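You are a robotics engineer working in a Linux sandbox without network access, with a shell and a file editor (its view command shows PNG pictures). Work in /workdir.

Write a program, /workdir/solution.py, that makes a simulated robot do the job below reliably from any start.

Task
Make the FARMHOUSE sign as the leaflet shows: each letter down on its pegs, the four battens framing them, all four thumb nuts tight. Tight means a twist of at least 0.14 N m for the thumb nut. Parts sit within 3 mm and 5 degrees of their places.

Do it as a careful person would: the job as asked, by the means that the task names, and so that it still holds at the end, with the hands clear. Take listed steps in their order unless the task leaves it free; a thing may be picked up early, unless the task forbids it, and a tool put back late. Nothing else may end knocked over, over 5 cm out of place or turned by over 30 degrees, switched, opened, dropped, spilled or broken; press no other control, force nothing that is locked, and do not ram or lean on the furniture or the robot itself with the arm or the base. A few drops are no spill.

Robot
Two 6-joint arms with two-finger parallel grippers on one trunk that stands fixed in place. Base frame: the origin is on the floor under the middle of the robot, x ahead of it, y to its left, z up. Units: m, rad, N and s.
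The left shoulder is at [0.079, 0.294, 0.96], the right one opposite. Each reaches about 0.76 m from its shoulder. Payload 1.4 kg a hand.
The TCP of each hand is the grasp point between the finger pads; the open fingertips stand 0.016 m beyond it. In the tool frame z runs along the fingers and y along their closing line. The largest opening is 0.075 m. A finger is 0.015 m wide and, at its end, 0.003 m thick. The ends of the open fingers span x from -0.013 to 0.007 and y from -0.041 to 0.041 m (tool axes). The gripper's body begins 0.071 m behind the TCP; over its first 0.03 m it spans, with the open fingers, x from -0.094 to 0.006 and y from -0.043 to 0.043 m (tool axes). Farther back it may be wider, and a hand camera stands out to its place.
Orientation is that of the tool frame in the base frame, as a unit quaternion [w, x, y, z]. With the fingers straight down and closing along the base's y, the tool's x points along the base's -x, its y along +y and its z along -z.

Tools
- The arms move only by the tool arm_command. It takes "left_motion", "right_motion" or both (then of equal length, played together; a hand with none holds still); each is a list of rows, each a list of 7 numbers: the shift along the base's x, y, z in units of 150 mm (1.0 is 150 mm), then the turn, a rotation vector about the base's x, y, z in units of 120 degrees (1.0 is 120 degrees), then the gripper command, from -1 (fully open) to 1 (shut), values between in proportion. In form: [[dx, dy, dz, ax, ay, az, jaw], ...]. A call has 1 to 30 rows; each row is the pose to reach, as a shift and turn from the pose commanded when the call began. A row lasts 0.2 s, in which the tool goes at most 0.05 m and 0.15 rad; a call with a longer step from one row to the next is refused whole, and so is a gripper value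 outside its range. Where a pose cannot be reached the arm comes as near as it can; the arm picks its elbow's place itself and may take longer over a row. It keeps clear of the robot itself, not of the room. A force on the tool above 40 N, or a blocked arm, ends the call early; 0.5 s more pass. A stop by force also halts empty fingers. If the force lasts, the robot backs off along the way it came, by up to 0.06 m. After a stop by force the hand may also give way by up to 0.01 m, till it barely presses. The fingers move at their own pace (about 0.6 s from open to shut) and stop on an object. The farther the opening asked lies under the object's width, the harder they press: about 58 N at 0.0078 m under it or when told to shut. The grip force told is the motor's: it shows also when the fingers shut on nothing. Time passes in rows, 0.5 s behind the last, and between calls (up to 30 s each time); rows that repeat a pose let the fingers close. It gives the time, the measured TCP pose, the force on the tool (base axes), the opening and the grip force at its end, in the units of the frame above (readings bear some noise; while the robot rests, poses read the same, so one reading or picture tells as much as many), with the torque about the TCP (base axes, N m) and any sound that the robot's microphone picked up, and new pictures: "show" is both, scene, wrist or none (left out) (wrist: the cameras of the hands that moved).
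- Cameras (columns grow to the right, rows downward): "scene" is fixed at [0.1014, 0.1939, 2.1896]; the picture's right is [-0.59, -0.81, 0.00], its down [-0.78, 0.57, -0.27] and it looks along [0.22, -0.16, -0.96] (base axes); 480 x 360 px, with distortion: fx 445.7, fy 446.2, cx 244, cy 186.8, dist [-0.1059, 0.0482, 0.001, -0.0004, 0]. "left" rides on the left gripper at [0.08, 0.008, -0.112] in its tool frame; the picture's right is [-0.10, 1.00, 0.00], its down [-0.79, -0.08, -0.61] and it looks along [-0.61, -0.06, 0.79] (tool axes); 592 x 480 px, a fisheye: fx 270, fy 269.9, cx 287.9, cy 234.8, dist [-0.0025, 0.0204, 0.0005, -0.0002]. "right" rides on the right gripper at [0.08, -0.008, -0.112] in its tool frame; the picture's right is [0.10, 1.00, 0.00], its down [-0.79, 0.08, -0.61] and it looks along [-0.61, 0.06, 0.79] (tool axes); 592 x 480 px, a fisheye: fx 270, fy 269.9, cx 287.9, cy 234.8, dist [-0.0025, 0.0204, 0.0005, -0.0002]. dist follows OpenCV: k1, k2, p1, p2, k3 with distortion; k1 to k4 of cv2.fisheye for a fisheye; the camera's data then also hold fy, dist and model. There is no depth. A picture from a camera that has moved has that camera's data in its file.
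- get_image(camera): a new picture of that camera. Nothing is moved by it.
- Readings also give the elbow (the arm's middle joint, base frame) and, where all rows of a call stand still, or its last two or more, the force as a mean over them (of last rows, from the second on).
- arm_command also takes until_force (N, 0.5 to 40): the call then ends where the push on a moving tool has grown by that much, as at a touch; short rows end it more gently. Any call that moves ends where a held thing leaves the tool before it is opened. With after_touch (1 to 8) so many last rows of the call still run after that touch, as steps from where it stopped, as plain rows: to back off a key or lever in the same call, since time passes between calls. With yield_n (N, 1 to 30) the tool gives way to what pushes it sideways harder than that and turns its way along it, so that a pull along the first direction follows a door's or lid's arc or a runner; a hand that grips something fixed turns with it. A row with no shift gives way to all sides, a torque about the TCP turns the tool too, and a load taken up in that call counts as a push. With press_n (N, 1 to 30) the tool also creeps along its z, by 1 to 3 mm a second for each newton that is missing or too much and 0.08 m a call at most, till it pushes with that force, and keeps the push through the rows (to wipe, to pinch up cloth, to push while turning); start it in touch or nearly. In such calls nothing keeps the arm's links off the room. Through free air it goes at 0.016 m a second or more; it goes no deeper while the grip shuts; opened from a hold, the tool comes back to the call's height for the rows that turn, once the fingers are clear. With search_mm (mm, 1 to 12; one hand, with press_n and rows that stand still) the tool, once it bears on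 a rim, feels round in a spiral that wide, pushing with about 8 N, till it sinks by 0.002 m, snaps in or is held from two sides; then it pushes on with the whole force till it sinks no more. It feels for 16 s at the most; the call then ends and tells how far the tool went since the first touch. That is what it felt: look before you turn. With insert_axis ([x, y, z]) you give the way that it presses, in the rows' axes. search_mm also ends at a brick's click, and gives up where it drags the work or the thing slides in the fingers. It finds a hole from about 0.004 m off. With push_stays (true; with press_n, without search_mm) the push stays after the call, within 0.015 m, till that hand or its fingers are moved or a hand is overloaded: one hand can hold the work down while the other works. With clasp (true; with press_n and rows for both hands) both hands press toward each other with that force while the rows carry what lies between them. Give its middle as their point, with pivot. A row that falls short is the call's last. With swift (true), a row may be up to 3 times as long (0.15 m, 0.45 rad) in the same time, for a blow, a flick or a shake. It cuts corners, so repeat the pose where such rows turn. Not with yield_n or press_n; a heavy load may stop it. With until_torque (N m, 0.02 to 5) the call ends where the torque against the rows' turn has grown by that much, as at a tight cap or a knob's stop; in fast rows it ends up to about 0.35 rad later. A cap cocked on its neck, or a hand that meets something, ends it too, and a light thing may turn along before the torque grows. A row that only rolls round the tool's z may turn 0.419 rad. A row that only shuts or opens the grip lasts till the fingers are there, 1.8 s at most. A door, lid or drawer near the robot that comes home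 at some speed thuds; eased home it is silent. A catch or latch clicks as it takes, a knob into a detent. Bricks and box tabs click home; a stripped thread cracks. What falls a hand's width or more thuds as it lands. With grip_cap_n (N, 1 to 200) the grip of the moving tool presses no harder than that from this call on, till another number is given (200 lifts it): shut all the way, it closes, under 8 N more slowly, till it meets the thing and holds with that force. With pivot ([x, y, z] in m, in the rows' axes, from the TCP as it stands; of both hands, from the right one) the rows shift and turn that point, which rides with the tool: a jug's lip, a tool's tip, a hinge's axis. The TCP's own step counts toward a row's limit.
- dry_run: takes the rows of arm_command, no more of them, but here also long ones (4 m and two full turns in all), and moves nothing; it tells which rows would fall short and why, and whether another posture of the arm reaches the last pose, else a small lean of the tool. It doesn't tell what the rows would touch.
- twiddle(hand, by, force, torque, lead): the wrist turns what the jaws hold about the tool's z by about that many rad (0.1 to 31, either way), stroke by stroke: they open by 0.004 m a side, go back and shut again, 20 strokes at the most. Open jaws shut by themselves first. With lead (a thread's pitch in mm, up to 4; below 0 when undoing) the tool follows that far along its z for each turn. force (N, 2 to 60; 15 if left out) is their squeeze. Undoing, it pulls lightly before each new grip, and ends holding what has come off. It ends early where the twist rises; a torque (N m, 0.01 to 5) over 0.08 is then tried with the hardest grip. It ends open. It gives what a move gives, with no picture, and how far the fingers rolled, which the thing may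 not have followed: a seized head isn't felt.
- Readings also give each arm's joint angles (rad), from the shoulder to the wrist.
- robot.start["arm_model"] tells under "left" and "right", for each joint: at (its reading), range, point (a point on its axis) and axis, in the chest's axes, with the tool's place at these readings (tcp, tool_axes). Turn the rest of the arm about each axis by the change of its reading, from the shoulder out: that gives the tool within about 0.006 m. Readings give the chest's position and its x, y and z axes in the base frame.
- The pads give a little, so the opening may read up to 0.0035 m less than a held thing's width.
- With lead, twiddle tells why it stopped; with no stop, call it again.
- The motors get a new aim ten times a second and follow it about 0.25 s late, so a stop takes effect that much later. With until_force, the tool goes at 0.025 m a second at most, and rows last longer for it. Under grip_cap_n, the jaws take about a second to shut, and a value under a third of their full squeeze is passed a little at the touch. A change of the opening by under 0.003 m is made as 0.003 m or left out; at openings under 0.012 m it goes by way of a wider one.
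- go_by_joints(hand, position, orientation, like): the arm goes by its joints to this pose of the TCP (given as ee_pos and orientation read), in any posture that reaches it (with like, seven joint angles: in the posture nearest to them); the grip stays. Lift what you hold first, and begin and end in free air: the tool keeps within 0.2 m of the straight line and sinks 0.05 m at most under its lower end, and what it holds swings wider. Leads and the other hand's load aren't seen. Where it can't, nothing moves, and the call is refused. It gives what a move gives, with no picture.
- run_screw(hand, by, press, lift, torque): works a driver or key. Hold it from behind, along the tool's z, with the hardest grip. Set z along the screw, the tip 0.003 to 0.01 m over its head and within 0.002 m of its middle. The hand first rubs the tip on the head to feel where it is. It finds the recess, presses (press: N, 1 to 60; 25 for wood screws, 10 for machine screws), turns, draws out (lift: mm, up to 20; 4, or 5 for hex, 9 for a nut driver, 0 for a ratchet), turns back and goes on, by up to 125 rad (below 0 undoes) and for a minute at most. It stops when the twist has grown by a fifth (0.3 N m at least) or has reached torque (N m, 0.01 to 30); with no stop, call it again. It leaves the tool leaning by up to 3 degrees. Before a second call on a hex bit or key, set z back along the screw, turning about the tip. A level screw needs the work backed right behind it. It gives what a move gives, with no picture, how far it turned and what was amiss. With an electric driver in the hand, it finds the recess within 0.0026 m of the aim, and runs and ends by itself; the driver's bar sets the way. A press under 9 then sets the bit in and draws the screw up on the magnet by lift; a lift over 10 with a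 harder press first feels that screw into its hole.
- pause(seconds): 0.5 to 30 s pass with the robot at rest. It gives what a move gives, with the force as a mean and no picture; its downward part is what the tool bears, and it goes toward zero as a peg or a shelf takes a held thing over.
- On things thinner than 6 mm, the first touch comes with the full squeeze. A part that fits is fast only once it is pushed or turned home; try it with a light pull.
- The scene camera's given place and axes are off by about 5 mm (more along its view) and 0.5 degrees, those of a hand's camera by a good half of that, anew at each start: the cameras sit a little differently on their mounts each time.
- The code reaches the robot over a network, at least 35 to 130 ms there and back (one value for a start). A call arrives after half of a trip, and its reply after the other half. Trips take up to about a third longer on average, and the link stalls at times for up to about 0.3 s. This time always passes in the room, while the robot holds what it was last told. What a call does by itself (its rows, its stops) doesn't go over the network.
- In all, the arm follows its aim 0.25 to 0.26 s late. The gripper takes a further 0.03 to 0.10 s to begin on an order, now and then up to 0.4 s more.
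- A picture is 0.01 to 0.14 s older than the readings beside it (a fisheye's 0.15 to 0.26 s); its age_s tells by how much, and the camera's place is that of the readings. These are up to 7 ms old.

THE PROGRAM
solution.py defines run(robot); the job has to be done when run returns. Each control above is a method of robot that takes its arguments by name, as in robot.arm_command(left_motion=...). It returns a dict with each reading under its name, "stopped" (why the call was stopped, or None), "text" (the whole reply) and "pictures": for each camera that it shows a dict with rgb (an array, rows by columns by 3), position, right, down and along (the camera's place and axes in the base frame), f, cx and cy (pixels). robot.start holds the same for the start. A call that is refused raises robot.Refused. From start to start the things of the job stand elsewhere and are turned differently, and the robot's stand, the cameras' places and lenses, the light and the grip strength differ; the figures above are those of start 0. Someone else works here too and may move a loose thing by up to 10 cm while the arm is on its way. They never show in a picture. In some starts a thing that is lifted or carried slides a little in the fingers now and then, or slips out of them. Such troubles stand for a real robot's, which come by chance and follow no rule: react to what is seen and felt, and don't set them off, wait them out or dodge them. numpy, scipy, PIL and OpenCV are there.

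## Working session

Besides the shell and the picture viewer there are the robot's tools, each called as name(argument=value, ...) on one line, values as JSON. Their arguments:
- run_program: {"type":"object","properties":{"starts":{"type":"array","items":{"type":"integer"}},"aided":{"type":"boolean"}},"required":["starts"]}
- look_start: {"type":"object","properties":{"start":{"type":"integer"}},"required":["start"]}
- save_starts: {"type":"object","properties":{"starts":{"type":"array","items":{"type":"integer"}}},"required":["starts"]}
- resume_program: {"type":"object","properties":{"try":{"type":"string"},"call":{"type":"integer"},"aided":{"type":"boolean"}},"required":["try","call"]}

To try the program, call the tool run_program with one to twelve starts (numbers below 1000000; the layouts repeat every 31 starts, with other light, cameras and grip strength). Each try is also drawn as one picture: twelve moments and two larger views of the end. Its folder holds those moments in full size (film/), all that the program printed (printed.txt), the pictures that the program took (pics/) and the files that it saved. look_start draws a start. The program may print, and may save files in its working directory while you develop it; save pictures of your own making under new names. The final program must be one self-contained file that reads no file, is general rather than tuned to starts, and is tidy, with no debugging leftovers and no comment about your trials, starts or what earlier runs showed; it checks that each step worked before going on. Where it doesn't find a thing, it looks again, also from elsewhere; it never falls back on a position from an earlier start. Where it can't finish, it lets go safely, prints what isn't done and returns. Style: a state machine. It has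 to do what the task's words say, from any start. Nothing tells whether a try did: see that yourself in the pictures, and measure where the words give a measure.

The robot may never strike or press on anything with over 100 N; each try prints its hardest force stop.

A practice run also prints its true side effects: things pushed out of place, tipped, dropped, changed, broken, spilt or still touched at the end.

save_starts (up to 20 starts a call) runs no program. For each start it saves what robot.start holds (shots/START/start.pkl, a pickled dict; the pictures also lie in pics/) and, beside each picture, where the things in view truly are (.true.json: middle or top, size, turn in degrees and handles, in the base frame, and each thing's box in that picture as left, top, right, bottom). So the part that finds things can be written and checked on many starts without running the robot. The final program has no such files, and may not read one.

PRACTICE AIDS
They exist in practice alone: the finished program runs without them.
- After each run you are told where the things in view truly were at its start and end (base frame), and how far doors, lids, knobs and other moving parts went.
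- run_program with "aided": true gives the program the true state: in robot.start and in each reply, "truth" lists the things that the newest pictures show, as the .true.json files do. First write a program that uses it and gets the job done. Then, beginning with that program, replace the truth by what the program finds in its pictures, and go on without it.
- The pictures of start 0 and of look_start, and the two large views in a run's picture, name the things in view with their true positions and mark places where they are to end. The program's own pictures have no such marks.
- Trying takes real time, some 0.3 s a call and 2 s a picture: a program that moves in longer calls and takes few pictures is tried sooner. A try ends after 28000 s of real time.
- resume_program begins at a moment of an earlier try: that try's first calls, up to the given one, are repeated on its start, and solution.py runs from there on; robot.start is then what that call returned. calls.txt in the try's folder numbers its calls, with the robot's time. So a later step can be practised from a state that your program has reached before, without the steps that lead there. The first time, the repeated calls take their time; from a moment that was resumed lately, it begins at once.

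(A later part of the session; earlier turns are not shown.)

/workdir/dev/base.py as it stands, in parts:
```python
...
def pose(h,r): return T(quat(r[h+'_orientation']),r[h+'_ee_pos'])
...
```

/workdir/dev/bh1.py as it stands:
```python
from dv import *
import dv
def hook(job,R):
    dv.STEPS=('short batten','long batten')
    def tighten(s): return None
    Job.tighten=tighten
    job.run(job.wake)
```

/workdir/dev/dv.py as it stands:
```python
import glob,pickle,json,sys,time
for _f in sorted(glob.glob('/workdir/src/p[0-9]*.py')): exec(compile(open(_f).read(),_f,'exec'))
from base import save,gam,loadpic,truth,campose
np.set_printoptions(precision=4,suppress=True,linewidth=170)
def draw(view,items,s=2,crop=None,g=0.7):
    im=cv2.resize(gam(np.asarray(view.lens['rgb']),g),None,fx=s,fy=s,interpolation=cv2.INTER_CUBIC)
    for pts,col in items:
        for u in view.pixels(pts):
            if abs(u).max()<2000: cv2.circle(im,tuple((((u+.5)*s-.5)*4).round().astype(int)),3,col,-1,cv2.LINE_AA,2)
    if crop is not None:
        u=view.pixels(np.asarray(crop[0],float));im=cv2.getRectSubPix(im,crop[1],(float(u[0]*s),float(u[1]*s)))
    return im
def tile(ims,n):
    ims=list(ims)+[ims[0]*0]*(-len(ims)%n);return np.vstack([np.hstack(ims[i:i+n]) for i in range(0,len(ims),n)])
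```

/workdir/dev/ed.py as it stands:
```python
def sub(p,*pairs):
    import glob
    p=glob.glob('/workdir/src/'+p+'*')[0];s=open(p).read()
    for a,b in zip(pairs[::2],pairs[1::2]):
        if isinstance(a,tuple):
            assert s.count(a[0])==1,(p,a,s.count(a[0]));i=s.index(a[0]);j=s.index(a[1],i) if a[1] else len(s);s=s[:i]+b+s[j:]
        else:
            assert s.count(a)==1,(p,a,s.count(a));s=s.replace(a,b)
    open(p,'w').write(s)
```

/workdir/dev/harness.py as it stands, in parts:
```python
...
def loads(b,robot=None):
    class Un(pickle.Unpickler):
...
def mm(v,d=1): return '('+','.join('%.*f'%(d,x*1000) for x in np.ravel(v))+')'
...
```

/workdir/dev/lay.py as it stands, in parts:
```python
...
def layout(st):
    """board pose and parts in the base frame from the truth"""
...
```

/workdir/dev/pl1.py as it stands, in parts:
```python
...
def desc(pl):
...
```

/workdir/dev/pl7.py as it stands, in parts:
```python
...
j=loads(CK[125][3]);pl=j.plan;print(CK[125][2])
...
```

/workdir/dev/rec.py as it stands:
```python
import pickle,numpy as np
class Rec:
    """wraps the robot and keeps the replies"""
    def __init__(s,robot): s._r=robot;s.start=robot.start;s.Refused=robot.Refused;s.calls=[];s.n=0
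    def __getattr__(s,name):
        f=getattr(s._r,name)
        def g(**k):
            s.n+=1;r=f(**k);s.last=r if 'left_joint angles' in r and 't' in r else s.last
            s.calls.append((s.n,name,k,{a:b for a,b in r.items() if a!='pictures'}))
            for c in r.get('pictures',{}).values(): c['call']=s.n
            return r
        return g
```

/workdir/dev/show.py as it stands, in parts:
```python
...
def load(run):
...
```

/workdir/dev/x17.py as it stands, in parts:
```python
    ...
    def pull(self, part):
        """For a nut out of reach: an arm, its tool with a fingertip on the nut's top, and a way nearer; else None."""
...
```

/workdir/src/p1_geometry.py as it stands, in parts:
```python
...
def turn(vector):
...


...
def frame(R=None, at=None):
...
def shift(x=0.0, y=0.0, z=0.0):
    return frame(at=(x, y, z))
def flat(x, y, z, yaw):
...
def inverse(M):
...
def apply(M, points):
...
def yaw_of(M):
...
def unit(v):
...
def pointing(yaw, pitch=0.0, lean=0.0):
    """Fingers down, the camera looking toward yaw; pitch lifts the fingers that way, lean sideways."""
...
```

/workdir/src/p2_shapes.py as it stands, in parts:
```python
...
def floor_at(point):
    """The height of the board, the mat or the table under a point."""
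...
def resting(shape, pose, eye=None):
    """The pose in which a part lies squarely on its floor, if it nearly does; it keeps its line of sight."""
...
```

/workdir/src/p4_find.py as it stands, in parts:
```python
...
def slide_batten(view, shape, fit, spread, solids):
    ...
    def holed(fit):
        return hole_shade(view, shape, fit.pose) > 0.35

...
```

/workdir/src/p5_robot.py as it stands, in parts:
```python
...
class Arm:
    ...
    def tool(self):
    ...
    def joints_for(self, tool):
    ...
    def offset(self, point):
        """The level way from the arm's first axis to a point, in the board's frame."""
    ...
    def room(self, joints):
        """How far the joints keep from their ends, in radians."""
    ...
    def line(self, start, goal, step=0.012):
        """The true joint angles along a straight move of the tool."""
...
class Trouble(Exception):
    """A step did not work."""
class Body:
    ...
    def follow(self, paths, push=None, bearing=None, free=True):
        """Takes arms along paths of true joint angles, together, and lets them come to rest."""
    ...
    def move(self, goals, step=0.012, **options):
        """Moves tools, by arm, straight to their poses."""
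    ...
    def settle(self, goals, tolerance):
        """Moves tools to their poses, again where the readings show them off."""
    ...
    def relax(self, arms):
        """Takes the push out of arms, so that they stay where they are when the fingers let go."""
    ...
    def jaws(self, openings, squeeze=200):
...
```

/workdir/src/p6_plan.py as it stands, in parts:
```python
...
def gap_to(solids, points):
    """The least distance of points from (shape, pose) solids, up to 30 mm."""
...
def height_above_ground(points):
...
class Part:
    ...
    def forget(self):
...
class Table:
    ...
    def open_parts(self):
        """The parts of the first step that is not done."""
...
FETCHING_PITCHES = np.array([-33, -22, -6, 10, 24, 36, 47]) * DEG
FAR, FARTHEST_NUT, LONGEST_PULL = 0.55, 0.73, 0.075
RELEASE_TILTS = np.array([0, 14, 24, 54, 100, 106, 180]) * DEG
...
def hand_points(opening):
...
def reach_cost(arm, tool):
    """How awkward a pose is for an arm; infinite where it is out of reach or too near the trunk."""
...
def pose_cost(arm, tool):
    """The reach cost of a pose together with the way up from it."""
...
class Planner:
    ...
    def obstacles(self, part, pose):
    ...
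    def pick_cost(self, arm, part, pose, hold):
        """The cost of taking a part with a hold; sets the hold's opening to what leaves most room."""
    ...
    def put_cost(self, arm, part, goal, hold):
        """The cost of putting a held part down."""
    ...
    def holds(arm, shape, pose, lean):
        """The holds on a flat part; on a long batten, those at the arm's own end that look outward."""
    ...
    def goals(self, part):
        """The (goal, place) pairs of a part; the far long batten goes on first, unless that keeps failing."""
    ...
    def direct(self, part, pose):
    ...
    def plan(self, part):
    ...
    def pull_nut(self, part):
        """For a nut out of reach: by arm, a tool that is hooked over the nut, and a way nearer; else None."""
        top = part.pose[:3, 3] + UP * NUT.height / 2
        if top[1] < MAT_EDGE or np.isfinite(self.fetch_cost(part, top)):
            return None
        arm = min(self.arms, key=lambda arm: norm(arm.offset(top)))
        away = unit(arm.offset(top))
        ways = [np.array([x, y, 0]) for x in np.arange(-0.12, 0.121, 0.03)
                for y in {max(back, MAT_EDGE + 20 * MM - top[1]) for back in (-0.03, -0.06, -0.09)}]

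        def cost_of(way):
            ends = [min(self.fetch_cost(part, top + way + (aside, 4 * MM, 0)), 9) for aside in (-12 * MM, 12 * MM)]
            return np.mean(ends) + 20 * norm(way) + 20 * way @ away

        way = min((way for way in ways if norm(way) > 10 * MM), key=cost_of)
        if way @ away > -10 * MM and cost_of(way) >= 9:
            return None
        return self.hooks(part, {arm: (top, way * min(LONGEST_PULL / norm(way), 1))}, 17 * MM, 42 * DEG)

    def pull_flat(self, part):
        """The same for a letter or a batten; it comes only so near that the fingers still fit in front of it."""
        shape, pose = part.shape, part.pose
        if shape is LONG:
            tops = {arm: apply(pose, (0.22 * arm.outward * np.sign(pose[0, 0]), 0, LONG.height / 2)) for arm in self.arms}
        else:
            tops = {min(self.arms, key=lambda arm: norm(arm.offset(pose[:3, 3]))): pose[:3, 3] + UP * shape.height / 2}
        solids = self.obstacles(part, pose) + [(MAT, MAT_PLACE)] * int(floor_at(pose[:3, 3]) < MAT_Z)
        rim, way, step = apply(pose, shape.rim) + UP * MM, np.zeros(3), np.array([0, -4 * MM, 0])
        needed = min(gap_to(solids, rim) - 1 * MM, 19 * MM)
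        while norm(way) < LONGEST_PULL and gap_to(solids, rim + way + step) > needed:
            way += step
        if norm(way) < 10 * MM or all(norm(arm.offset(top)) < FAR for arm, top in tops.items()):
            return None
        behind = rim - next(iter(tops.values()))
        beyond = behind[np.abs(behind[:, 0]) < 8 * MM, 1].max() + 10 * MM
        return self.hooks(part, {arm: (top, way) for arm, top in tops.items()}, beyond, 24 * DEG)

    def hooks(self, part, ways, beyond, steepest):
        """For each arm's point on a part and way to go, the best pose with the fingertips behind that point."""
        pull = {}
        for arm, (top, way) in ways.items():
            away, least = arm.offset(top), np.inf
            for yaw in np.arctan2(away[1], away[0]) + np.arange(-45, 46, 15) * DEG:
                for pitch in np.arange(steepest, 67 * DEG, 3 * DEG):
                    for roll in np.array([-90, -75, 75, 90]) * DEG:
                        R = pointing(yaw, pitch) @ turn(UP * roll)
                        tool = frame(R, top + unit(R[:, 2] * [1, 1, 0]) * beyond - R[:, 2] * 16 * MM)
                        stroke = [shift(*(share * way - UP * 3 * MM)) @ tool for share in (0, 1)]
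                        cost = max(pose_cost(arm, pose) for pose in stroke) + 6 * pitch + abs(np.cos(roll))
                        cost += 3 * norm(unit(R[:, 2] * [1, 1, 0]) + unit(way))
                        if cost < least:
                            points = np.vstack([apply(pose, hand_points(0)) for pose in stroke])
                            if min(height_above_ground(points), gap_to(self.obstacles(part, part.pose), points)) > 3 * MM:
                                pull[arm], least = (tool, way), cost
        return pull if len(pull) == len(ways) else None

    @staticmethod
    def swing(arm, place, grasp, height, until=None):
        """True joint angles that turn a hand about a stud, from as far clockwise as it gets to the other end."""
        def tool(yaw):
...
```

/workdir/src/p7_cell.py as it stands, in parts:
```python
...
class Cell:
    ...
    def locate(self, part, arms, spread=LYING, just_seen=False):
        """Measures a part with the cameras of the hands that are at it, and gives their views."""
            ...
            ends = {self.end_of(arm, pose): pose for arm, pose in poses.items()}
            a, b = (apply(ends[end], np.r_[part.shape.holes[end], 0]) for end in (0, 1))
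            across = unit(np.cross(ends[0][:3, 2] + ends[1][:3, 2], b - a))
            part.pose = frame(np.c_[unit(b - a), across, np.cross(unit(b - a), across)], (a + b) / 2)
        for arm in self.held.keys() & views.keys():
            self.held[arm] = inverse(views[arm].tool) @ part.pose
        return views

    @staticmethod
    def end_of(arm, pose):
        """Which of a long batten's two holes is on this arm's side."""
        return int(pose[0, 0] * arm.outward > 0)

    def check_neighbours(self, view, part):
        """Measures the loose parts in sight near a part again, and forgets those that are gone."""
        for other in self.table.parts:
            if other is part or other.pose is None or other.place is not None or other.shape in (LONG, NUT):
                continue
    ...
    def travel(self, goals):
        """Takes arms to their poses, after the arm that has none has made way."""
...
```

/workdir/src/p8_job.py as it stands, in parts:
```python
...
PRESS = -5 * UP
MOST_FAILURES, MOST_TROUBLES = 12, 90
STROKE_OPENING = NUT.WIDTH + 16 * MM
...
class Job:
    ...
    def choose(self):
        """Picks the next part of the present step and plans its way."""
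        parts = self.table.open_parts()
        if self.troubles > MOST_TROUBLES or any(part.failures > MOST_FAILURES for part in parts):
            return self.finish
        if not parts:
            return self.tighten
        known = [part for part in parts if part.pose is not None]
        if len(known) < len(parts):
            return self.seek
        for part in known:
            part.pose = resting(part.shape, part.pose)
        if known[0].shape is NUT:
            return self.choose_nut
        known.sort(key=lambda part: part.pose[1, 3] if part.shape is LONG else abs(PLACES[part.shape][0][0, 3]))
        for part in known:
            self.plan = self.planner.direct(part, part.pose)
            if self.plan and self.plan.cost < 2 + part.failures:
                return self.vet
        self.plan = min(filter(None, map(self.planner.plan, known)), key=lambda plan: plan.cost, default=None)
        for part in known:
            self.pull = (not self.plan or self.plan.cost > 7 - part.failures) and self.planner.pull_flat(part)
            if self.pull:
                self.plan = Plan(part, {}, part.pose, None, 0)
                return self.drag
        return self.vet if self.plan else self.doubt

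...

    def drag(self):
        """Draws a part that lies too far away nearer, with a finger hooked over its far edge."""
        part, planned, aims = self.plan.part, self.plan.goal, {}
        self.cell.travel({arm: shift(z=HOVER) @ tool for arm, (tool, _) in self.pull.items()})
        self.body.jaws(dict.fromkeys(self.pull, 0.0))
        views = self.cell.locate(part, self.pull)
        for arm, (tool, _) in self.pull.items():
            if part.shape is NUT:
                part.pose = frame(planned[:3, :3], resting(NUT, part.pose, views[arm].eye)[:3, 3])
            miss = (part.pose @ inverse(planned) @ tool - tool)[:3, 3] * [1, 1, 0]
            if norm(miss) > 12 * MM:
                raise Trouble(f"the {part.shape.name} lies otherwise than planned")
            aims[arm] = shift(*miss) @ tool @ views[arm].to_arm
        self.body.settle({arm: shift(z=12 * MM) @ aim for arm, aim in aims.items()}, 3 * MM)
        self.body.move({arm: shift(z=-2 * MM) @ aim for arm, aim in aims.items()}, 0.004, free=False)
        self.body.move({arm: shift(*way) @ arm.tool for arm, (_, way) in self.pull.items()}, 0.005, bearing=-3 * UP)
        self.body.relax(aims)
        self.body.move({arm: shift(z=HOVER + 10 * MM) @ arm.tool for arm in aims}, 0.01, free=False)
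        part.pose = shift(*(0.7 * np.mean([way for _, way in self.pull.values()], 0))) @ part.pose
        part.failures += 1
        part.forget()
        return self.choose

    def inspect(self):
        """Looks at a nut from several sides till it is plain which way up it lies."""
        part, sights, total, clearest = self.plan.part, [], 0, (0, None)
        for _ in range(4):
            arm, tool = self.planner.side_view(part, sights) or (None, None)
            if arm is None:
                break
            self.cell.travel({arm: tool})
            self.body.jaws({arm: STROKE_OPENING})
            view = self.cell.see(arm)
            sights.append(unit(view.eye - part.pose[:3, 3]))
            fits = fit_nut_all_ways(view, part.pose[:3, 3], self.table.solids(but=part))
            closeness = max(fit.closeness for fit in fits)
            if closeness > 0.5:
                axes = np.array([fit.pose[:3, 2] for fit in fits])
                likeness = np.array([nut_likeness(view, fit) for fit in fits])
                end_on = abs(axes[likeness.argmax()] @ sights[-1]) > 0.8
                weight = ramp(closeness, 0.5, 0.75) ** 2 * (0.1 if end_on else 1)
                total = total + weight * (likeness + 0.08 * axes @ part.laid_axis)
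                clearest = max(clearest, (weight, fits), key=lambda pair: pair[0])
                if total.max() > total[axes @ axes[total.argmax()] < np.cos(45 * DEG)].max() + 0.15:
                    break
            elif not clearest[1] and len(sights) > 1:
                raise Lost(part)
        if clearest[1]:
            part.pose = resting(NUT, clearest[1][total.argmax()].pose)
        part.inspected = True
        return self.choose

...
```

```bash
cd /workdir/dev; sed -i 's/hole_shade(view, shape, fit.pose) > 0.35/hole_shade(view, shape, fit.pose) > 0.5/' ../src/p4_find.py; cat pl7.py; cat > pl8.py <<'E'
from show import *
from harness import loads
from pl1 import desc
for a in sys.argv[1:]:
    run,n=a.split(':');CK=pickle.load(open('/workdir/runs/%s/ck.pkl'%run,'rb'));k=max(x for x in CK if x<=int(n));j=loads(CK[k][3]);P=j.planner;P.tried=[]
    for p in j.table.open_parts():
        if p.pose is None: continue
        p.pose=resting(p.shape,p.pose);t=time.time();pl=P.plan(p);pull=P.pull_flat(p)
        print(a,k,CK[k][2],p.shape.name,mm(p.pose[:3,3],0),'yaw%.0f'%(yaw_of(p.pose)/DEG),'f',p.failures,pl and desc(pl),pl and [(round(h.tool[0,3]*1e3),round(np.arcsin((p.pose@h.coming)[2,1])/DEG),round(np.arcsin((p.pose@h.coming)[2,0])/-DEG)) for h in pl.holds.values()],pull and {a.side:(mm(t_[:3,3],0),mm(w,0),round(np.arccos(-t_[2,2])/DEG)) for a,(t_,w) in pull.items()},'%.1fs'%(time.time()-t))
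E
for s in 71 75 65 39 85; do grep -E "^(approach|drag)" ../runs/031_start$s/trace.txt | cut -c1-150 | head -9; done
```

```text
from show import *
from harness import loads
d,L,C=load('031_start67');CK=pickle.load(open(d+'/ck.pkl','rb'))
j=loads(CK[125][3]);pl=j.plan;print(CK[125][2])
for arm,g in j.cell.held.items():
    for nm,t in(('plan',pl.holds[arm].tool),('real',inverse(g))):
        tool=pl.goal@t;q=arm.joints_for(tool);pts=apply(tool,hand_points(arm.opening+2*MM))
        print(arm.side,nm,mm(t[:3,3]),np.round(turn_vector(t[:3,:3]@pl.holds[arm].tool[:3,:3].T)/DEG,1),'q',np.round(q/DEG),'room %.3f'%arm.room(q),pose_cost(arm,tool),'gap %.1f'%(1e3*hand_gap(pl.part,j.planner.obstacles(pl.part,pl.goal),pts)),'h %.1f'%(1e3*height_above_ground(pts)))
approach 56 t117 rt201 short batten  cost0.1 at(-362,-143,-1) yaw17 tilt0 left w20 o36 p10 l0
approach 86 t153 rt283 short batten  cost2.9 at(445,103,-2) yaw161 tilt6 right w20 o48 p15 l-23
approach 179 t299 rt854 long batten  cost6.1 at(12,162,-1) yaw-0 tilt0 left w20 o48 p26 l30 right w20 o48 p17 l-30
drag 211 t342 rt1033 
drag 271 t469 rt1359 
approach 56 t118 rt204 short batten  cost0.6 at(409,42,-1) yaw34 tilt0 right w20 o36 p30 l0
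approach 80 t149 rt274 short batten  cost0.1 at(-412,5,-1) yaw110 tilt0 left w20 o36 p10 l-0
approach 109 t175 rt345 long batten  cost3.1 at(11,160,-2) yaw-0 tilt5 left w20 o36 p36 l23 right w20 o36 p9 l-23
approach 168 t262 rt716 long batten  cost4.2 at(-26,204,-9) yaw0 tilt0 left w20 o48 p34 l30 right w20 o48 p0 l-30
drag 206 t335 rt901 
approach 230 t367 rt983 long batten  cost3.3 at(-37,173,-1) yaw0 tilt0 left w20 o48 p27 l24 right w20 o48 p-0 l-24
approach 247 t388 rt1026 long batten  cost3.4 at(-37,173,-1) yaw0 tilt0 left w20 o48 p27 l24 right w20 o48 p-0 l-24
approach 264 t408 rt1067 long batten  cost3.4 at(-36,173,-1) yaw0 tilt0 left w20 o48 p27 l24 right w20 o48 p-0 l-24
approach 67 t140 rt220 short batten  cost0.1 at(-448,33,-4) yaw103 tilt11 left w20 o36 p7 l-11
approach 95 t173 rt290 short batten  cost0.1 at(331,7,-1) yaw83 tilt0 right w20 o36 p10 l-0
approach 124 t201 rt364 long batten  cost2.5 at(-76,157,-1) yaw1 tilt0 left w20 o48 p10 l18 right w20 o48 p10 l-18
approach 199 t351 rt1163 long batten  cost2.7 at(-82,160,-1) yaw0 tilt0 left w20 o48 p19 l18 right w20 o48 p28 l-18
approach 56 t113 rt196 short batten  cost0.1 at(417,-6,-1) yaw109 tilt0 right w20 o36 p10 l0
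approach 82 t144 rt265 short batten  cost3.7 at(-385,183,-4) yaw166 tilt11 left w20 o48 p2 l20
approach 94 t159 rt288 short batten  cost4.4 at(-417,255,-9) yaw162 tilt0 left w20 o48 p8 l36
approach 116 t183 rt320 short batten  cost4.7 at(-415,256,-9) yaw164 tilt0 left w20 o48 p26 l-30
approach 127 t202 rt342 short batten  cost5.0 at(-411,275,-9) yaw160 tilt0 left w20 o48 p-0 l36
approach 149 t230 rt374 short batten  cost6.6 at(-407,282,-9) yaw161 tilt0 left w20 o48 p16 l-36
approach 160 t247 rt391 short batten  cost8.7 at(-406,295,-9) yaw159 tilt0 left w20 o48 p24 l-36
approach 170 t260 rt405 short batten  cost8.8 at(-407,295,-9) yaw159 tilt0 left w20 o48 p24 l-36
approach 180 t273 rt420 short batten  cost8.4 at(-406,294,-9) yaw158 tilt0 left w20 o48 p24 l-36
approach 74 t162 rt253 short batten  cost0.1 at(-348,1,-1) yaw90 tilt0 left w20 o36 p10 l-0
approach 100 t195 rt325 short batten  cost2.5 at(449,102,-2) yaw148 tilt6 right w20 o48 p24 l-16
approach 160 t285 rt584 long batten  cost6.9 at(-48,102,-1) yaw1 tilt0 left w20 o48 p-0 l24 right w20 o48 p18 l-24
approach 180 t319 rt643 long batten  cost5.0 at(-10,108,-1) yaw2 tilt6 left w20 o36 p9 l30 right w20 o36 p9 l-30
approach 203 t346 rt750 long batten  cost5.1 at(-12,106,-1) yaw2 tilt0 left w20 o48 p27 l24 right w20 o48 p27 l-24
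approach 288 t509 rt1227 long batten  cost5.1 at(-29,105,-2) yaw2 tilt8 left w20 o48 p-10 l22 right w20 o48 p18 l-22
approach 308 t541 rt1309 long batten  cost1.0 at(6,84,17) yaw4 tilt6 left w20 o36 p9 l12 right w20 o36 p11 l-12
```

```bash
cd /workdir/dev; python3 pl8.py 031_start71:179 031_start71:209 031_start75:168 031_start75:230 031_start39:94 031_start39:127 031_start39:160 031_start85:160 031_start65:124 031_start67:108 031_start79:155
```

```text
031_start71:179 179 approach F (-171,-157,-2) yaw39 f 0 F:l0.3 [(-17, 0, 10)] None 0.1s
031_start71:179 179 approach A (-249,-125,-2) yaw-4 f 0 A:l0.3 [(9, 0, 0)] None 0.1s
031_start71:179 179 approach R (-418,1,-2) yaw-44 f 0 R:l0.4 [(-1, 0, 20)] None 0.0s
031_start71:179 179 approach M (8,-144,-2) yaw-163 f 0 M*:r0.6 [(0, 0, 10)] None 2.3s
031_start71:179 179 approach H (-83,-125,-2) yaw5 f 0 H:r0.6 [(0, 0, 30)] None 0.1s
031_start71:179 179 approach O (164,-151,-2) yaw40 f 0 O:r0.3 [(0, 0, 20)] None 0.1s
031_start71:179 179 approach U (240,-137,-2) yaw-9 f 0 U:r0.3 [(0, 0, 10)] None 0.0s
031_start71:179 179 approach S (83,-125,-2) yaw4 f 0 S:r0.1 [(2, 0, 10)] None 0.1s
031_start71:179 179 approach E (427,-45,-2) yaw-132 f 0 E:r0.3 [(-1, 0, 10)] None 0.1s
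031_start71:209 209 check F (-171,-157,-2) yaw39 f 0 F:l0.3 [(-17, 0, 10)] None 0.1s
031_start71:209 209 check A (-249,-125,-2) yaw-4 f 0 A:l0.3 [(9, 0, 0)] None 0.1s
031_start71:209 209 check R (-418,1,-2) yaw-44 f 0 R:l0.4 [(-1, 0, 20)] None 0.0s
031_start71:209 209 check M (8,-144,-2) yaw-163 f 0 M*:r0.6 [(0, 0, 10)] None 2.2s
031_start71:209 209 check H (-83,-125,-2) yaw5 f 0 H:r0.6 [(0, 0, 30)] None 0.1s
031_start71:209 209 check O (164,-151,-2) yaw40 f 0 O:r0.3 [(0, 0, 20)] None 0.1s
031_start71:209 209 check U (240,-137,-2) yaw-9 f 0 U:r0.3 [(0, 0, 10)] None 0.0s
031_start71:209 209 check S (83,-125,-2) yaw4 f 0 S:r0.1 [(2, 0, 10)] None 0.1s
031_start71:209 209 check E (427,-45,-2) yaw-132 f 0 E:r0.3 [(-1, 0, 10)] None 0.1s
031_start75:168 168 approach F (-166,-143,-2) yaw18 f 0 F:l0.4 [(-17, 0, 10)] None 0.1s
031_start75:168 168 approach A (-249,-170,-5) yaw91 f 0 A:r2.2 [(11, 0, -9)] None 0.1s
031_start75:168 168 approach R (-384,-121,-2) yaw166 f 0 R:l1.5 [(-21, 0, 30)] None 0.1s
031_start75:168 168 approach M (-0,-125,-2) yaw-2 f 0 M:r0.1 [(0, 0, 10)] None 0.1s
031_start75:168 168 approach H (-83,-125,-2) yaw5 f 0 H:r0.1 [(0, 0, 10)] None 0.1s
031_start75:168 168 approach O (174,-137,-2) yaw167 f 0 O:r0.1 [(0, 0, 10)] None 0.1s
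031_start75:168 168 approach U (350,-78,-2) yaw49 f 0 U:r0.1 [(0, 0, 10)] None 0.0s
031_start75:168 168 approach S (89,-157,-2) yaw70 f 0 S:r0.2 [(0, 0, 0)] None 0.1s
031_start75:168 168 approach E (247,-139,-2) yaw-176 f 0 E:r0.3 [(-1, 0, 10)] None 0.1s
031_start75:230 230 approach F (-166,-143,-2) yaw18 f 0 F:l0.4 [(-17, 0, 10)] None 0.1s
031_start75:230 230 approach A (-249,-170,-5) yaw91 f 0 A:r2.2 [(11, 0, -9)] None 0.1s
031_start75:230 230 approach R (-384,-121,-2) yaw166 f 0 R:l1.5 [(-21, 0, 30)] None 0.1s
031_start75:230 230 approach M (-0,-125,-2) yaw-2 f 0 M:r0.1 [(0, 0, 10)] None 0.1s
031_start75:230 230 approach H (-83,-125,-2) yaw5 f 0 H:r0.1 [(0, 0, 10)] None 0.1s
031_start75:230 230 approach O (174,-137,-2) yaw167 f 0 O:r0.1 [(0, 0, 10)] None 0.1s
031_start75:230 230 approach U (350,-78,-2) yaw49 f 0 U:r0.1 [(0, 0, 10)] None 0.0s
031_start75:230 230 approach S (89,-157,-2) yaw70 f 0 S:r0.2 [(0, 0, 0)] None 0.1s
031_start75:230 230 approach E (247,-139,-2) yaw-176 f 0 E:r0.3 [(-1, 0, 10)] None 0.1s
031_start39:94 94 approach F (-254,-162,-3) yaw72 f 0 F:r1.3 [(-4, -7, 38)] None 0.1s
031_start39:94 94 approach A (-424,-164,-2) yaw140 f 0 A:l0.9 [(9, 0, 0)] None 0.0s
031_start39:94 94 approach R (-400,-54,-2) yaw91 f 0 R:l0.4 [(-1, 0, 20)] None 0.0s
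031_start39:94 94 approach M (-0,-125,-2) yaw-2 f 0 M:r0.1 [(0, 0, 10)] None 0.1s
031_start39:94 94 approach H (85,-162,-2) yaw47 f 0 H:r0.2 [(0, 0, 10)] None 0.1s
031_start39:94 94 approach O (166,-125,-2) yaw175 f 0 O:r0.1 [(0, 0, 10)] None 0.1s
031_start39:94 94 approach U (353,-164,-2) yaw-155 f 0 U:r1.1 [(0, 0, 0)] None 0.0s
031_start39:94 94 approach S (274,-170,-5) yaw107 f 0 S:r0.5 [(2, -6, 4)] None 0.0s
031_start39:94 94 approach E (416,157,-2) yaw-99 f 0 E:r2.8 [(3, 0, 40)] {'right': ('(419,180,19)', '(0,-76,0)', 36)} 0.2s
031_start39:127 127 approach F (-254,-162,-3) yaw72 f 0 F:r1.3 [(-4, -7, 38)] None 0.1s
031_start39:127 127 approach A (-424,-164,-2) yaw140 f 0 A:l0.9 [(9, 0, 0)] None 0.0s
031_start39:127 127 approach R (-400,-54,-2) yaw91 f 0 R:l0.4 [(-1, 0, 20)] None 0.1s
031_start39:127 127 approach M (-0,-125,-2) yaw-2 f 0 M:r0.1 [(0, 0, 10)] None 0.1s
031_start39:127 127 approach H (85,-162,-2) yaw47 f 0 H:r0.2 [(0, 0, 10)] None 0.1s
031_start39:127 127 approach O (166,-125,-2) yaw175 f 0 O:r0.1 [(0, 0, 10)] None 0.1s
031_start39:127 127 approach U (353,-164,-2) yaw-155 f 0 U:r1.1 [(0, 0, 0)] None 0.0s
031_start39:127 127 approach S (274,-170,-5) yaw107 f 0 S:r0.5 [(2, -6, 4)] None 0.0s
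031_start39:127 127 approach E (416,157,-2) yaw-99 f 0 E:r2.8 [(3, 0, 40)] {'right': ('(419,180,19)', '(0,-76,0)', 36)} 0.2s
031_start39:160 160 approach F (-254,-162,-3) yaw72 f 0 F:r1.3 [(-4, -7, 38)] None 0.1s
031_start39:160 160 approach A (-424,-164,-2) yaw140 f 0 A:l0.9 [(9, 0, 0)] None 0.0s
031_start39:160 160 approach R (-400,-54,-2) yaw91 f 0 R:l0.4 [(-1, 0, 20)] None 0.0s
031_start39:160 160 approach M (-0,-125,-2) yaw-2 f 0 M:r0.1 [(0, 0, 10)] None 0.1s
031_start39:160 160 approach H (85,-162,-2) yaw47 f 0 H:r0.2 [(0, 0, 10)] None 0.1s
031_start39:160 160 approach O (166,-125,-2) yaw175 f 0 O:r0.1 [(0, 0, 10)] None 0.1s
031_start39:160 160 approach U (353,-164,-2) yaw-155 f 0 U:r1.1 [(0, 0, 0)] None 0.0s
031_start39:160 160 approach S (274,-170,-5) yaw107 f 0 S:r0.5 [(2, -6, 4)] None 0.0s
031_start39:160 160 approach E (416,157,-2) yaw-99 f 0 E:r2.8 [(3, 0, 40)] {'right': ('(419,180,19)', '(0,-76,0)', 36)} 0.2s
031_start85:160 160 approach F (-173,-182,-6) yaw-90 f 0 F:l0.6 [(-15, -1, 13)] None 0.0s
031_start85:160 160 approach A (-411,-108,-2) yaw18 f 0 A:l0.1 [(7, 0, 10)] None 0.1s
031_start85:160 160 approach R (-430,113,-3) yaw45 f 0 R:l1.3 [(-1, -9, 30)] {'left': ('(-430,145,20)', '(0,-40,0)', 27)} 0.2s
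031_start85:160 160 approach M (1,-125,-2) yaw-2 f 0 M:l0.3 [(0, 0, 20)] None 0.1s
031_start85:160 160 approach H (-259,-148,-2) yaw32 f 0 H:l0.9 [(0, 0, 20)] None 0.1s
031_start85:160 160 approach O (391,-165,-2) yaw103 f 0 O:r0.6 [(0, 0, 20)] None 0.1s
031_start85:160 160 approach U (303,-145,-2) yaw104 f 0 U:r0.3 [(0, 0, 20)] None 0.0s
031_start85:160 160 approach S (93,-157,-2) yaw22 f 0 S:r0.1 [(2, 0, 10)] None 0.1s
031_start85:160 160 approach E (405,-75,-2) yaw12 f 0 E:r0.3 [(-5, 0, 10)] None 0.1s
031_start65:124 124 approach F (-166,-125,-2) yaw2 f 0 F:l0.3 [(-17, 0, 10)] None 0.1s
031_start65:124 124 approach A (-278,-126,-2) yaw-38 f 0 A:l0.2 [(9, 0, 0)] None 0.1s
031_start65:124 124 approach R (-414,-92,-2) yaw-14 f 0 R:l0.1 [(-1, 0, 10)] None 0.0s
031_start65:124 124 approach M (-6,-118,-2) yaw7 f 0 M:l0.3 [(0, 0, 20)] None 0.1s
031_start65:124 124 approach H (-83,-125,-2) yaw5 f 0 H:r0.3 [(0, 0, 20)] None 0.1s
031_start65:124 124 approach O (204,-164,-2) yaw131 f 0 O:r0.4 [(0, 0, 10)] None 0.1s
031_start65:124 124 approach U (347,-150,-2) yaw-147 f 0 U*:r0.1 [(0, 0, 10)] None 0.3s
031_start65:124 124 approach S (83,-125,-2) yaw4 f 0 S:r0.1 [(2, 0, 10)] None 0.1s
031_start65:124 124 approach E (411,-41,-2) yaw168 f 0 E:r0.3 [(-5, 0, 10)] None 0.1s
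031_start67:108 108 approach F (-153,-165,-1) yaw161 f 0 F:l0.9 [(-13, 15, 5)] None 0.1s
031_start67:108 108 approach A (-423,-100,-2) yaw35 f 0 A:l0.1 [(7, 0, 10)] None 0.1s
031_start67:108 108 approach R (-332,-125,-2) yaw3 f 0 R:l0.3 [(-18, 0, 10)] None 0.1s
031_start67:108 108 approach M (0,-125,-2) yaw-2 f 0 M:l0.3 [(0, 0, 20)] None 0.1s
031_start67:108 108 approach H (-83,-125,-2) yaw5 f 0 H:l0.6 [(0, 0, 30)] None 0.1s
031_start67:108 108 approach O (337,-131,-2) yaw170 f 0 O:r0.8 [(0, 0, 20)] None 0.1s
031_start67:108 108 approach U (439,9,-4) yaw-162 f 0 U*:r0.6 [(0, 12, 23)] None 0.5s
031_start67:108 108 approach S (83,-125,-2) yaw4 f 0 S:r0.3 [(0, 0, 0)] None 0.1s
031_start67:108 108 approach E (249,-125,-2) yaw2 f 0 E:r0.3 [(-1, 0, 10)] None 0.1s
031_start79:155 154 approach F (-166,-125,-2) yaw2 f 0 F:l0.3 [(-17, 0, 10)] None 0.1s
031_start79:155 154 approach A (-448,5,-6) yaw156 f 0 A:l0.1 [(7, -4, -6)] None 0.0s
031_start79:155 154 approach R (-391,-134,-2) yaw-169 f 0 R:l0.3 [(-18, 0, 10)] None 0.0s
031_start79:155 154 approach M (-10,-141,-2) yaw81 f 0 M:r0.5 [(0, 0, 20)] None 0.1s
031_start79:155 154 approach H (-83,-125,-2) yaw5 f 0 H:r0.2 [(0, 0, 10)] None 0.1s
031_start79:155 154 approach O (69,-125,-2) yaw89 f 0 O:r0.1 [(0, 0, 10)] None 0.1s
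031_start79:155 154 approach U (318,-145,-2) yaw88 f 0 U:r0.3 [(0, 0, 20)] None 0.0s
031_start79:155 154 approach S (403,-112,-2) yaw107 f 0 S:r0.1 [(-2, 0, 10)] None 0.1s
031_start79:155 154 approach E (249,-125,-2) yaw2 f 0 E:r0.3 [(-5, 0, 10)] None 0.1s
```

```bash
cd /workdir/dev; sed -i "s/^for a in sys.argv\[1:\]:/import dv\ndv.STEPS=('short batten','long batten')\nfor a in sys.argv[1:]:/" pl8.py; python3 pl8.py 031_start71:179 031_start71:211 031_start75:168 031_start75:230 031_start39:94 031_start39:127 031_start39:160 031_start85:160 031_start65:124 031_start67:108 031_start79:155 | cut -c5-
```

```text
start71:179 179 approach long batten (12,162,-1) yaw-0 f 0 lo:lprp6.0 [(-250, 30, 26), (248, -30, 17)] {'left': ('(-209,173,21)', '(0,-24,0)', 36), 'right': ('(231,172,21)', '(0,-24,0)', 33)} 0.7s
start71:179 179 approach long batten (85,208,-9) yaw-1 f 0 None None None 0.3s
start71:211 211 drag long batten (85,208,-9) yaw-1 f 0 None None None 0.3s
start75:168 168 approach long batten (-26,204,-9) yaw0 f 0 lo:lprp4.1 [(-250, 30, 26), (245, -30, 0)] None 0.2s
start75:230 230 approach long batten (-37,173,-1) yaw0 f 2 lo:lprp3.3 [(-250, 24, 27), (245, -24, 0)] {'left': ('(-256,182,21)', '(0,-36,0)', 36), 'right': ('(181,187,23)', '(0,-36,0)', 24)} 0.7s
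start39:94 94 approach short batten (-417,255,-9) yaw162 f 1 sh:lp4.4 [(-5, -30, 26)] {'left': ('(-417,267,12)', '(0,-32,0)', 42)} 0.6s
start39:127 127 approach short batten (-411,275,-9) yaw160 f 3 sh:lp6.8 [(-5, -30, 26)] {'left': ('(-411,285,11)', '(0,-48,0)', 48)} 0.6s
start39:160 160 approach short batten (-406,295,-9) yaw159 f 8 None None {'left': ('(-406,305,9)', '(0,-68,0)', 54)} 0.3s
start85:160 160 approach long batten (-67,122,-1) yaw2 f 0 None None None 2.1s
start85:160 160 approach long batten (-48,102,-1) yaw1 f 0 lo:lprp6.9 [(-225, 24, 0), (248, -24, 18)] None 1.9s
start65:124 124 approach long batten (74,215,-9) yaw-0 f 0 lo:lprp4.3 [(-250, 30, 26), (247, -30, 9)] None 0.2s
start65:124 124 approach long batten (-76,157,-1) yaw1 f 0 lo:lprp2.4 [(-247, 18, 10), (247, -18, 10)] {'left': ('(-296,168,23)', '(0,-56,0)', 24), 'right': ('(144,172,23)', '(0,-56,0)', 24)} 0.8s
start67:108 108 approach long batten (-9,107,-1) yaw0 f 0 lo:lprp4.4 [(-247, 18, 10), (250, -18, 28)] None 0.5s
start67:108 108 approach long batten (13,156,-1) yaw0 f 0 lo:lprp6.0 [(-247, 30, 9), (250, -30, 26)] None 0.4s
start79:155 154 approach long batten (-7,107,-1) yaw0 f 0 lo:lr1.2 [(-248, 6, 20), (247, -6, 10)] None 0.6s
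start79:155 154 approach long batten (7,155,-1) yaw-0 f 0 lo:lprp2.5 [(-248, 18, 19), (247, -18, 10)] None 0.5s
```

```bash
cd /workdir/dev; cat > pl9.py <<'E'
from show import *
from harness import loads
import dv
dv.STEPS=('short batten','long batten')
CK=pickle.load(open('/workdir/runs/031_start71/ck.pkl','rb'));j=loads(CK[211][3]);P=j.planner;P.tried=[]
p=j.table.open_parts()[0];p.pose=resting(LONG,p.pose);print(j.cell.calibration.state[:4],[(q.shape.name,mm(q.pose[:3,3],0)) for q in j.table.parts if q.pose is not None and q.shape.kind!='letter'])
for lean in np.array([24,30,33,36,40])*DEG:
  for arm in P.arms:
    rows=[]
    for s in(1,-1):
      for h in P.holds(arm,LONG,p.pose,s*lean):
        t=p.pose@h.coming;q=arm.joints_for(t);q2=arm.joints_for(shift(z=HOVER)@t)
        rows.append((min(arm.room(q),arm.room(q2)),round(h.tool[0,3]*1e3),s,round(np.arcsin(t[2,0])/-DEG),np.round(q/DEG),'%.1f'%pose_cost(arm,t),'%.1f'%P.pick_cost(arm,p,p.pose,h),'%.1f'%min(P.put_cost(arm,p,g,h) for g,_ in P.goals(p))))
    rows.sort(key=lambda r:-r[0])
    for r in rows[:2]: print(round(lean/DEG),arm.side,'room %.3f'%r[0],*r[1:])
E
python3 pl9.py; grep -E "long" ../runs/031_start71/*.txt | grep -v trace | head -5
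```

```text
[ 0.5185 -0.0291  0.7494 -1.5825] [('short batten', '(290,0,9)'), ('short batten', '(-290,0,9)'), ('long batten', '(0,57,9)'), ('long batten', '(85,208,-9)'), ('thumb nut', '(311,95,-1)'), ('thumb nut', '(421,30,-1)'), ('thumb nut', '(-355,-54,-1)'), ('thumb nut', '(-311,256,-9)')]
24 left room -0.346 -247 1 9 [-17.  88. -76. -37.  -3. -76.] inf inf 0.0
24 left room -0.346 -245 1 0 [-20.  88. -76. -35.   8. -73.] inf inf 0.0
24 right room -0.302 247 1 9 [ -5.  87. -76. -35.  11.  93.] inf inf 0.0
24 right room -0.302 245 1 0 [ -1.  88. -76. -36.   0.  90.] inf inf 0.0
30 left room -0.346 -247 1 9 [-18.  89. -76. -44.  -1. -76.] inf inf 0.0
30 left room -0.346 -245 1 0 [-20.  89. -76. -42.  10. -74.] inf inf 0.0
30 right room -0.055 227 1 9 [ -3.  80. -59. -51.  11.  91.] inf inf 0.0
30 right room -0.095 247 1 9 [ -5.  81. -60. -50.  12.  93.] inf inf 0.0
33 left room -0.346 -247 1 8 [-18.  89. -76. -48.  -1. -76.] inf inf 0.0
33 left room -0.346 -245 1 0 [-21.  90. -76. -45.  11. -74.] inf inf 0.0
33 right room 0.198 227 1 8 [ -3.  74. -46. -61.  11.  91.] 1.4 6.7 0.0
33 right room 0.180 247 1 8 [ -5.  75. -47. -61.  12.  93.] 1.7 6.7 0.0
36 left room -0.019 -267 1 24 [-10.  81. -57. -65. -24. -82.] inf inf 0.0
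36 left room -0.075 -268 1 31 [ -7.  84. -61. -64. -36. -84.] inf inf 0.4
36 right room 0.358 227 1 8 [ -3.  71. -38. -70.  11.  91.] 0.7 7.9 0.0
36 right room 0.344 247 1 8 [ -5.  71. -38. -69.  12.  93.] 0.8 7.7 0.0
40 left room 0.223 -267 1 23 [-10.  76. -44. -76. -24. -82.] 1.1 11.5 0.0
40 left room 0.188 -250 1 23 [-12.  77. -46. -76. -23. -81.] 1.3 11.3 0.0
40 right room 0.449 225 1 0 [  1.  70. -31. -79.  -1.  88.] 0.3 10.2 0.0
40 right room 0.421 245 1 0 [ -1.  69. -31. -79.   0.  90.] 0.3 10.0 0.0
```

```bash
cd /workdir/dev; ls ../runs/031_start71/ ../runs/031_start71/film | head -30; python3 - <<'E'
from lay import *
B,T=layout(9)
print(B[:3,3],yaw_of(B)/DEG)
for t in T:
    if 'letter' not in t['name']: print(t['name'],np.round(t['centre'],3),t['yaw'],t.get('size'))
E
```

```text
../runs/031_start71/:
calls.txt
ck.pkl
film
film.png
log.pkl
pics
printed.txt
solution.py
trace.txt

../runs/031_start71/film:
00_0s.png
01_25s.png
02_51s.png
03_83s.png
04_113s.png
05_146s.png
06_191s.png
07_240s.png
08_300s.png
09_374s.png
10_469s.png
11_568s.png
[ 0.5065 -0.0336  0.748 ] -90.08035903741123
short batten [0.374 0.329 0.747] 107.0 [0.134, 0.02, 0.018]
long batten [ 0.674 -0.043  0.747] -90.0 [0.6, 0.02, 0.018]
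short batten [ 0.621 -0.477  0.746] 71.0 [0.134, 0.02, 0.018]
long batten [ 0.717 -0.126  0.739] -91.0 [0.6, 0.02, 0.018]
thumb nut [0.779 0.274 0.739] -52.0 [0.022, 0.022, 0.018]
thumb nut [ 0.614 -0.341  0.747] 2.0 [0.022, 0.022, 0.018]
thumb nut [0.467 0.319 0.747] 166.0 [0.022, 0.022, 0.018]
```

```bash
cd /workdir/dev; cat > x29.py <<'E'
from ed import sub
sub('p6',
'''        """For a nut out of reach: by arm, a tool that is hooked over the nut, and a way nearer; else None."""''',
'''        """For a nut out of reach: by arm, a tool that is hooked over it, and a way nearer; else None."""''',
'return self.hooks(part, {arm: (top, way * min(LONGEST_PULL / norm(way), 1))}, 17 * MM, 42 * DEG)',
'return self.hook(arm, part, way * min(LONGEST_PULL / norm(way), 1), 17 * MM, 42 * DEG)',
('    def pull_flat(self','    @staticmethod\n    def swing('),'''    def pull_flat(self, part):
        """The same for a letter or a short batten; it comes only so near that the fingers still fit in front of it."""
        centre = part.pose[:3, 3]
        arm = min(self.arms, key=lambda arm: norm(arm.offset(centre)))
        solids = self.obstacles(part, part.pose) + [(MAT, MAT_PLACE)] * int(floor_at(centre) < MAT_Z)
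        rim, way, step = apply(part.pose, part.shape.rim) + UP * MM, np.zeros(3), np.array([0, -4 * MM, 0])
        needed = min(gap_to(solids, rim) - 1 * MM, 19 * MM)
        while norm(way) < LONGEST_PULL and gap_to(solids, rim + way + step) > needed:
            way += step
        if norm(way) < 10 * MM or norm(arm.offset(centre)) < FAR:
            return None
        beyond = rim[np.abs(rim[:, 0] - centre[0]) < 8 * MM, 1].max() - centre[1] + 10 * MM
        return self.hook(arm, part, way, beyond, 24 * DEG)

    def stroke_cost(self, arm, part, tools):
        """The reach cost of poses with shut fingers; infinite where they would touch something else than the part."""
        cost = max(pose_cost(arm, tool) for tool in tools)
        if np.isinf(cost):
            return cost
        points = np.vstack([apply(shift(z=-3 * MM) @ tool, hand_points(0)) for tool in tools])
        return cost if min(height_above_ground(points), gap_to(self.obstacles(part, part.pose), points)) > 2 * MM else np.inf

    def hook(self, arm, part, way, beyond, steepest):
        """The best pose with the fingertips so far beyond the middle of a part's top, for a pull along a way."""
        top = part.pose[:3, 3] + UP * part.shape.height / 2
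        away, best, least = arm.offset(top), None, np.inf
        for yaw in np.arctan2(away[1], away[0]) + np.arange(-45, 46, 15) * DEG:
            for pitch in np.arange(steepest, 67 * DEG, 3 * DEG):
                for roll in np.array([-90, -75, 75, 90]) * DEG:
                    R = pointing(yaw, pitch) @ turn(UP * roll)
                    ahead = unit(R[:, 2] * [1, 1, 0])
                    tool = frame(R, top + ahead * beyond - R[:, 2] * 16 * MM)
                    cost = 6 * pitch + abs(np.cos(roll)) + 3 * norm(ahead + unit(way))
                    if cost < least:
                        cost += self.stroke_cost(arm, part, [tool, shift(*way) @ tool])
                        if cost < least:
                            best, least = ({arm: tool}, way), cost
        return best

    def pull_long(self, part):
        """The same for a long batten, which is lifted onto the mat between two shut hands that press on its ends."""
        pose, best, least = part.pose, None, np.inf
        along = pose[:3, 0] * np.sign(pose[0, 0])
        for x in (0, pose[0, 3] / 2, pose[0, 3]):
            for y in np.arange(0.115, min(pose[1, 3] - 0.025, 0.16), 0.01):
                goal = flat(x, y, MAT_Z + LONG.height / 2, yaw_of(pose))
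                way, tools = (goal - pose)[:3, 3], {}
                for arm in self.arms:
                    for pitch in np.arange(51, 20, -6) * DEG:
                        R = pointing(np.arctan2(along[0], -along[1]), pitch) @ turn(UP * arm.outward * np.pi / 2)
                        tool = frame(R, pose[:3, 3] + along * arm.outward * 0.315 + UP * LONG.height / 2)
                        if (self.stroke_cost(arm, part, [tool, shift(*way) @ tool]) < 2
                                and reach_cost(arm, shift(-arm.outward * CLASP) @ tool) < 2):
                            tools[arm] = tool
                free = len(tools) == 2 and gap_to(self.obstacles(part, goal), apply(goal, LONG.rim)) > 12 * MM
                onward = free and self.direct(part, goal)
                if onward and onward.cost + 10 * norm(way) < least:
                    best, least = (tools, way), onward.cost + 10 * norm(way)
        return best

    @staticmethod
    def clasp(arm, way):
        """True joint angles that press a hand inward, up, along a way, down and outward again."""
        inward, up = np.array([-arm.outward * CLASP, 0, 0]), UP * 32 * MM
        steps = (0 * UP, inward, inward + up, inward + up + way * [1, 1, 0], inward + way - 4 * MM * UP, way)
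        corners = [shift(*step) @ arm.tool for step in steps]
        return [joints for A, B in zip(corners, corners[1:]) for joints in arm.line(A, B, 0.006)]

''',
'FAR, FARTHEST_NUT, LONGEST_PULL = 0.55, 0.73, 0.075','FAR, FARTHEST_NUT, LONGEST_PULL, CLASP = 0.55, 0.73, 0.075, 0.045')
sub('p8',
'''            self.pull = (not self.plan or self.plan.cost > 7 - part.failures) and self.planner.pull_flat(part)
''','''            pull = self.planner.pull_long if part.shape is LONG else self.planner.pull_flat
            self.pull = (not self.plan or self.plan.cost > AWKWARD - part.failures) and pull(part)
''',
'MOST_FAILURES, MOST_TROUBLES = 12, 90','AWKWARD = 6\nMOST_FAILURES, MOST_TROUBLES = 12, 90',
('    def drag(self','    def inspect('),'''    def drag(self):
        """Brings a part that lies too far away nearer, with shut fingers."""
        part, planned, (tools, way), aims = self.plan.part, self.plan.goal, self.pull, {}
        self.cell.travel({arm: shift(z=HOVER) @ tool for arm, tool in tools.items()})
        self.body.jaws(dict.fromkeys(tools, 0.0))
        views = self.cell.locate(part, tools)
        for arm, tool in tools.items():
            if part.shape is NUT:
                part.pose = frame(planned[:3, :3], resting(NUT, part.pose, views[arm].eye)[:3, 3])
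            miss = (part.pose @ inverse(planned) @ tool - tool)[:3, 3] * [1, 1, part.shape is not NUT]
            if norm(miss[:2]) > 12 * MM:
                raise Trouble(f"the {part.shape.name} lies otherwise than planned")
            aims[arm] = shift(*miss) @ tool @ views[arm].to_arm
        self.body.settle({arm: shift(z=12 * MM) @ aim for arm, aim in aims.items()}, 3 * MM)
        self.body.move({arm: shift(z=-2 * MM) @ aim for arm, aim in aims.items()}, 0.004, free=False)
        if part.shape is LONG:
            self.body.follow({arm: self.planner.clasp(arm, way) for arm in aims}, free=False)
        else:
            self.body.move({arm: shift(*way) @ arm.tool for arm in aims}, 0.005, bearing=-3 * UP)
            self.body.relax(aims)
        self.body.move({arm: shift(z=HOVER + 10 * MM) @ arm.tool for arm in aims}, 0.01, free=False)
        part.pose = shift(*(0.8 * way)) @ part.pose
        part.failures += 1
        part.forget()
        return self.choose

''')
E
python3 x29.py; python3 lint.py; sed -i "s/pull=P.pull_flat(p)/pull=(P.pull_long if p.shape is LONG else P.pull_flat)(p)/; s/pull and {a.side:(mm(t_\[:3,3\],0),mm(w,0),round(np.arccos(-t_\[2,2\])\/DEG)) for a,(t_,w) in pull.items()}/pull and (mm(pull[1],0),{a.side:(mm(t_[:3,3],0),round(np.arccos(-t_[2,2])\/DEG),round(t_[0,0],1)) for a,t_ in pull[0].items()})/" pl8.py;  python3 pl8.py 031_start71:179 031_start71:211 031_start75:168 031_start39:160 031_start85:160 031_start65:124 031_start67:108 031_start79:155 | cut -c5-
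```

```text
unused []
unknown attrs set()
long []
start71:179 179 approach long batten (12,162,-1) yaw-0 f 0 lo:lprp6.0 [(-250, 30, 26), (248, -30, 17)] ('(-12,-37,-0)', {'left': ('(-303,163,8)', 45, np.float64(1.0)), 'right': ('(327,161,8)', 45, np.float64(-1.0))}) 1.3s
start71:179 179 approach long batten (85,208,-9) yaw-1 f 0 None None None 0.5s
start71:211 211 drag long batten (85,208,-9) yaw-1 f 0 None None ('(-85,-73,8)', {'left': ('(-230,212,0)', 45, np.float64(1.0)), 'right': ('(400,205,0)', 45, np.float64(-1.0))}) 2.3s
start75:168 168 approach long batten (-26,204,-9) yaw0 f 0 lo:lprp4.1 [(-250, 30, 26), (245, -30, 0)] ('(0,-59,8)', {'left': ('(-341,203,-0)', 45, np.float64(1.0)), 'right': ('(289,205,0)', 45, np.float64(-1.0))}) 2.5s
start39:160 160 approach short batten (-406,295,-9) yaw159 f 8 None None ('(0,-68,0)', {'left': ('(-406,305,9)', 54, np.float64(1.0))}) 0.3s
start85:160 160 approach long batten (-67,122,-1) yaw2 f 0 None None None 0.9s
start85:160 160 approach long batten (-48,102,-1) yaw1 f 0 lo:lprp6.9 [(-225, 24, 0), (248, -24, 18)] None 0.6s
start65:124 124 approach long batten (74,215,-9) yaw-0 f 0 lo:lprp4.3 [(-250, 30, 26), (247, -30, 9)] None 0.4s
start65:124 124 approach long batten (-76,157,-1) yaw1 f 0 lo:lprp2.4 [(-247, 18, 10), (247, -18, 10)] None 0.5s
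start67:108 108 approach long batten (-9,107,-1) yaw0 f 0 lo:lprp4.4 [(-247, 18, 10), (250, -18, 28)] None 0.5s
start67:108 108 approach long batten (13,156,-1) yaw0 f 0 lo:lprp6.0 [(-247, 30, 9), (250, -30, 26)] None 0.5s
start79:155 154 approach long batten (-7,107,-1) yaw0 f 0 lo:lr1.2 [(-248, 6, 20), (247, -6, 10)] None 0.6s
start79:155 154 approach long batten (7,155,-1) yaw-0 f 0 lo:lprp2.5 [(-248, 18, 19), (247, -18, 10)] None 0.5s
```

```bash
cd /workdir; sed -i "s/    dv.STEPS=('short batten','long batten')/    dv.STEPS=('short batten','long batten');dv.AWKWARD=4/" dev/bh1.py; cat solution.py; cat dev/dv.py | head -20
```

```text
import sys,time
sys.path.insert(0,'/workdir/dev')
import harness,bh1
T0=time.time()
def run(robot): harness.main(robot,stop=lambda j,n: n=='choose' and time.time()-T0>1500,hook=bh1.hook)
import glob,pickle,json,sys,time
for _f in sorted(glob.glob('/workdir/src/p[0-9]*.py')): exec(compile(open(_f).read(),_f,'exec'))
from base import save,gam,loadpic,truth,campose
np.set_printoptions(precision=4,suppress=True,linewidth=170)
def draw(view,items,s=2,crop=None,g=0.7):
    im=cv2.resize(gam(np.asarray(view.lens['rgb']),g),None,fx=s,fy=s,interpolation=cv2.INTER_CUBIC)
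    for pts,col in items:
        for u in view.pixels(pts):
            if abs(u).max()<2000: cv2.circle(im,tuple((((u+.5)*s-.5)*4).round().astype(int)),3,col,-1,cv2.LINE_AA,2)
    if crop is not None:
        u=view.pixels(np.asarray(crop[0],float));im=cv2.getRectSubPix(im,crop[1],(float(u[0]*s),float(u[1]*s)))
    return im
def tile(ims,n):
    ims=list(ims)+[ims[0]*0]*(-len(ims)%n);return np.vstack([np.hstack(ims[i:i+n]) for i in range(0,len(ims),n)])
```

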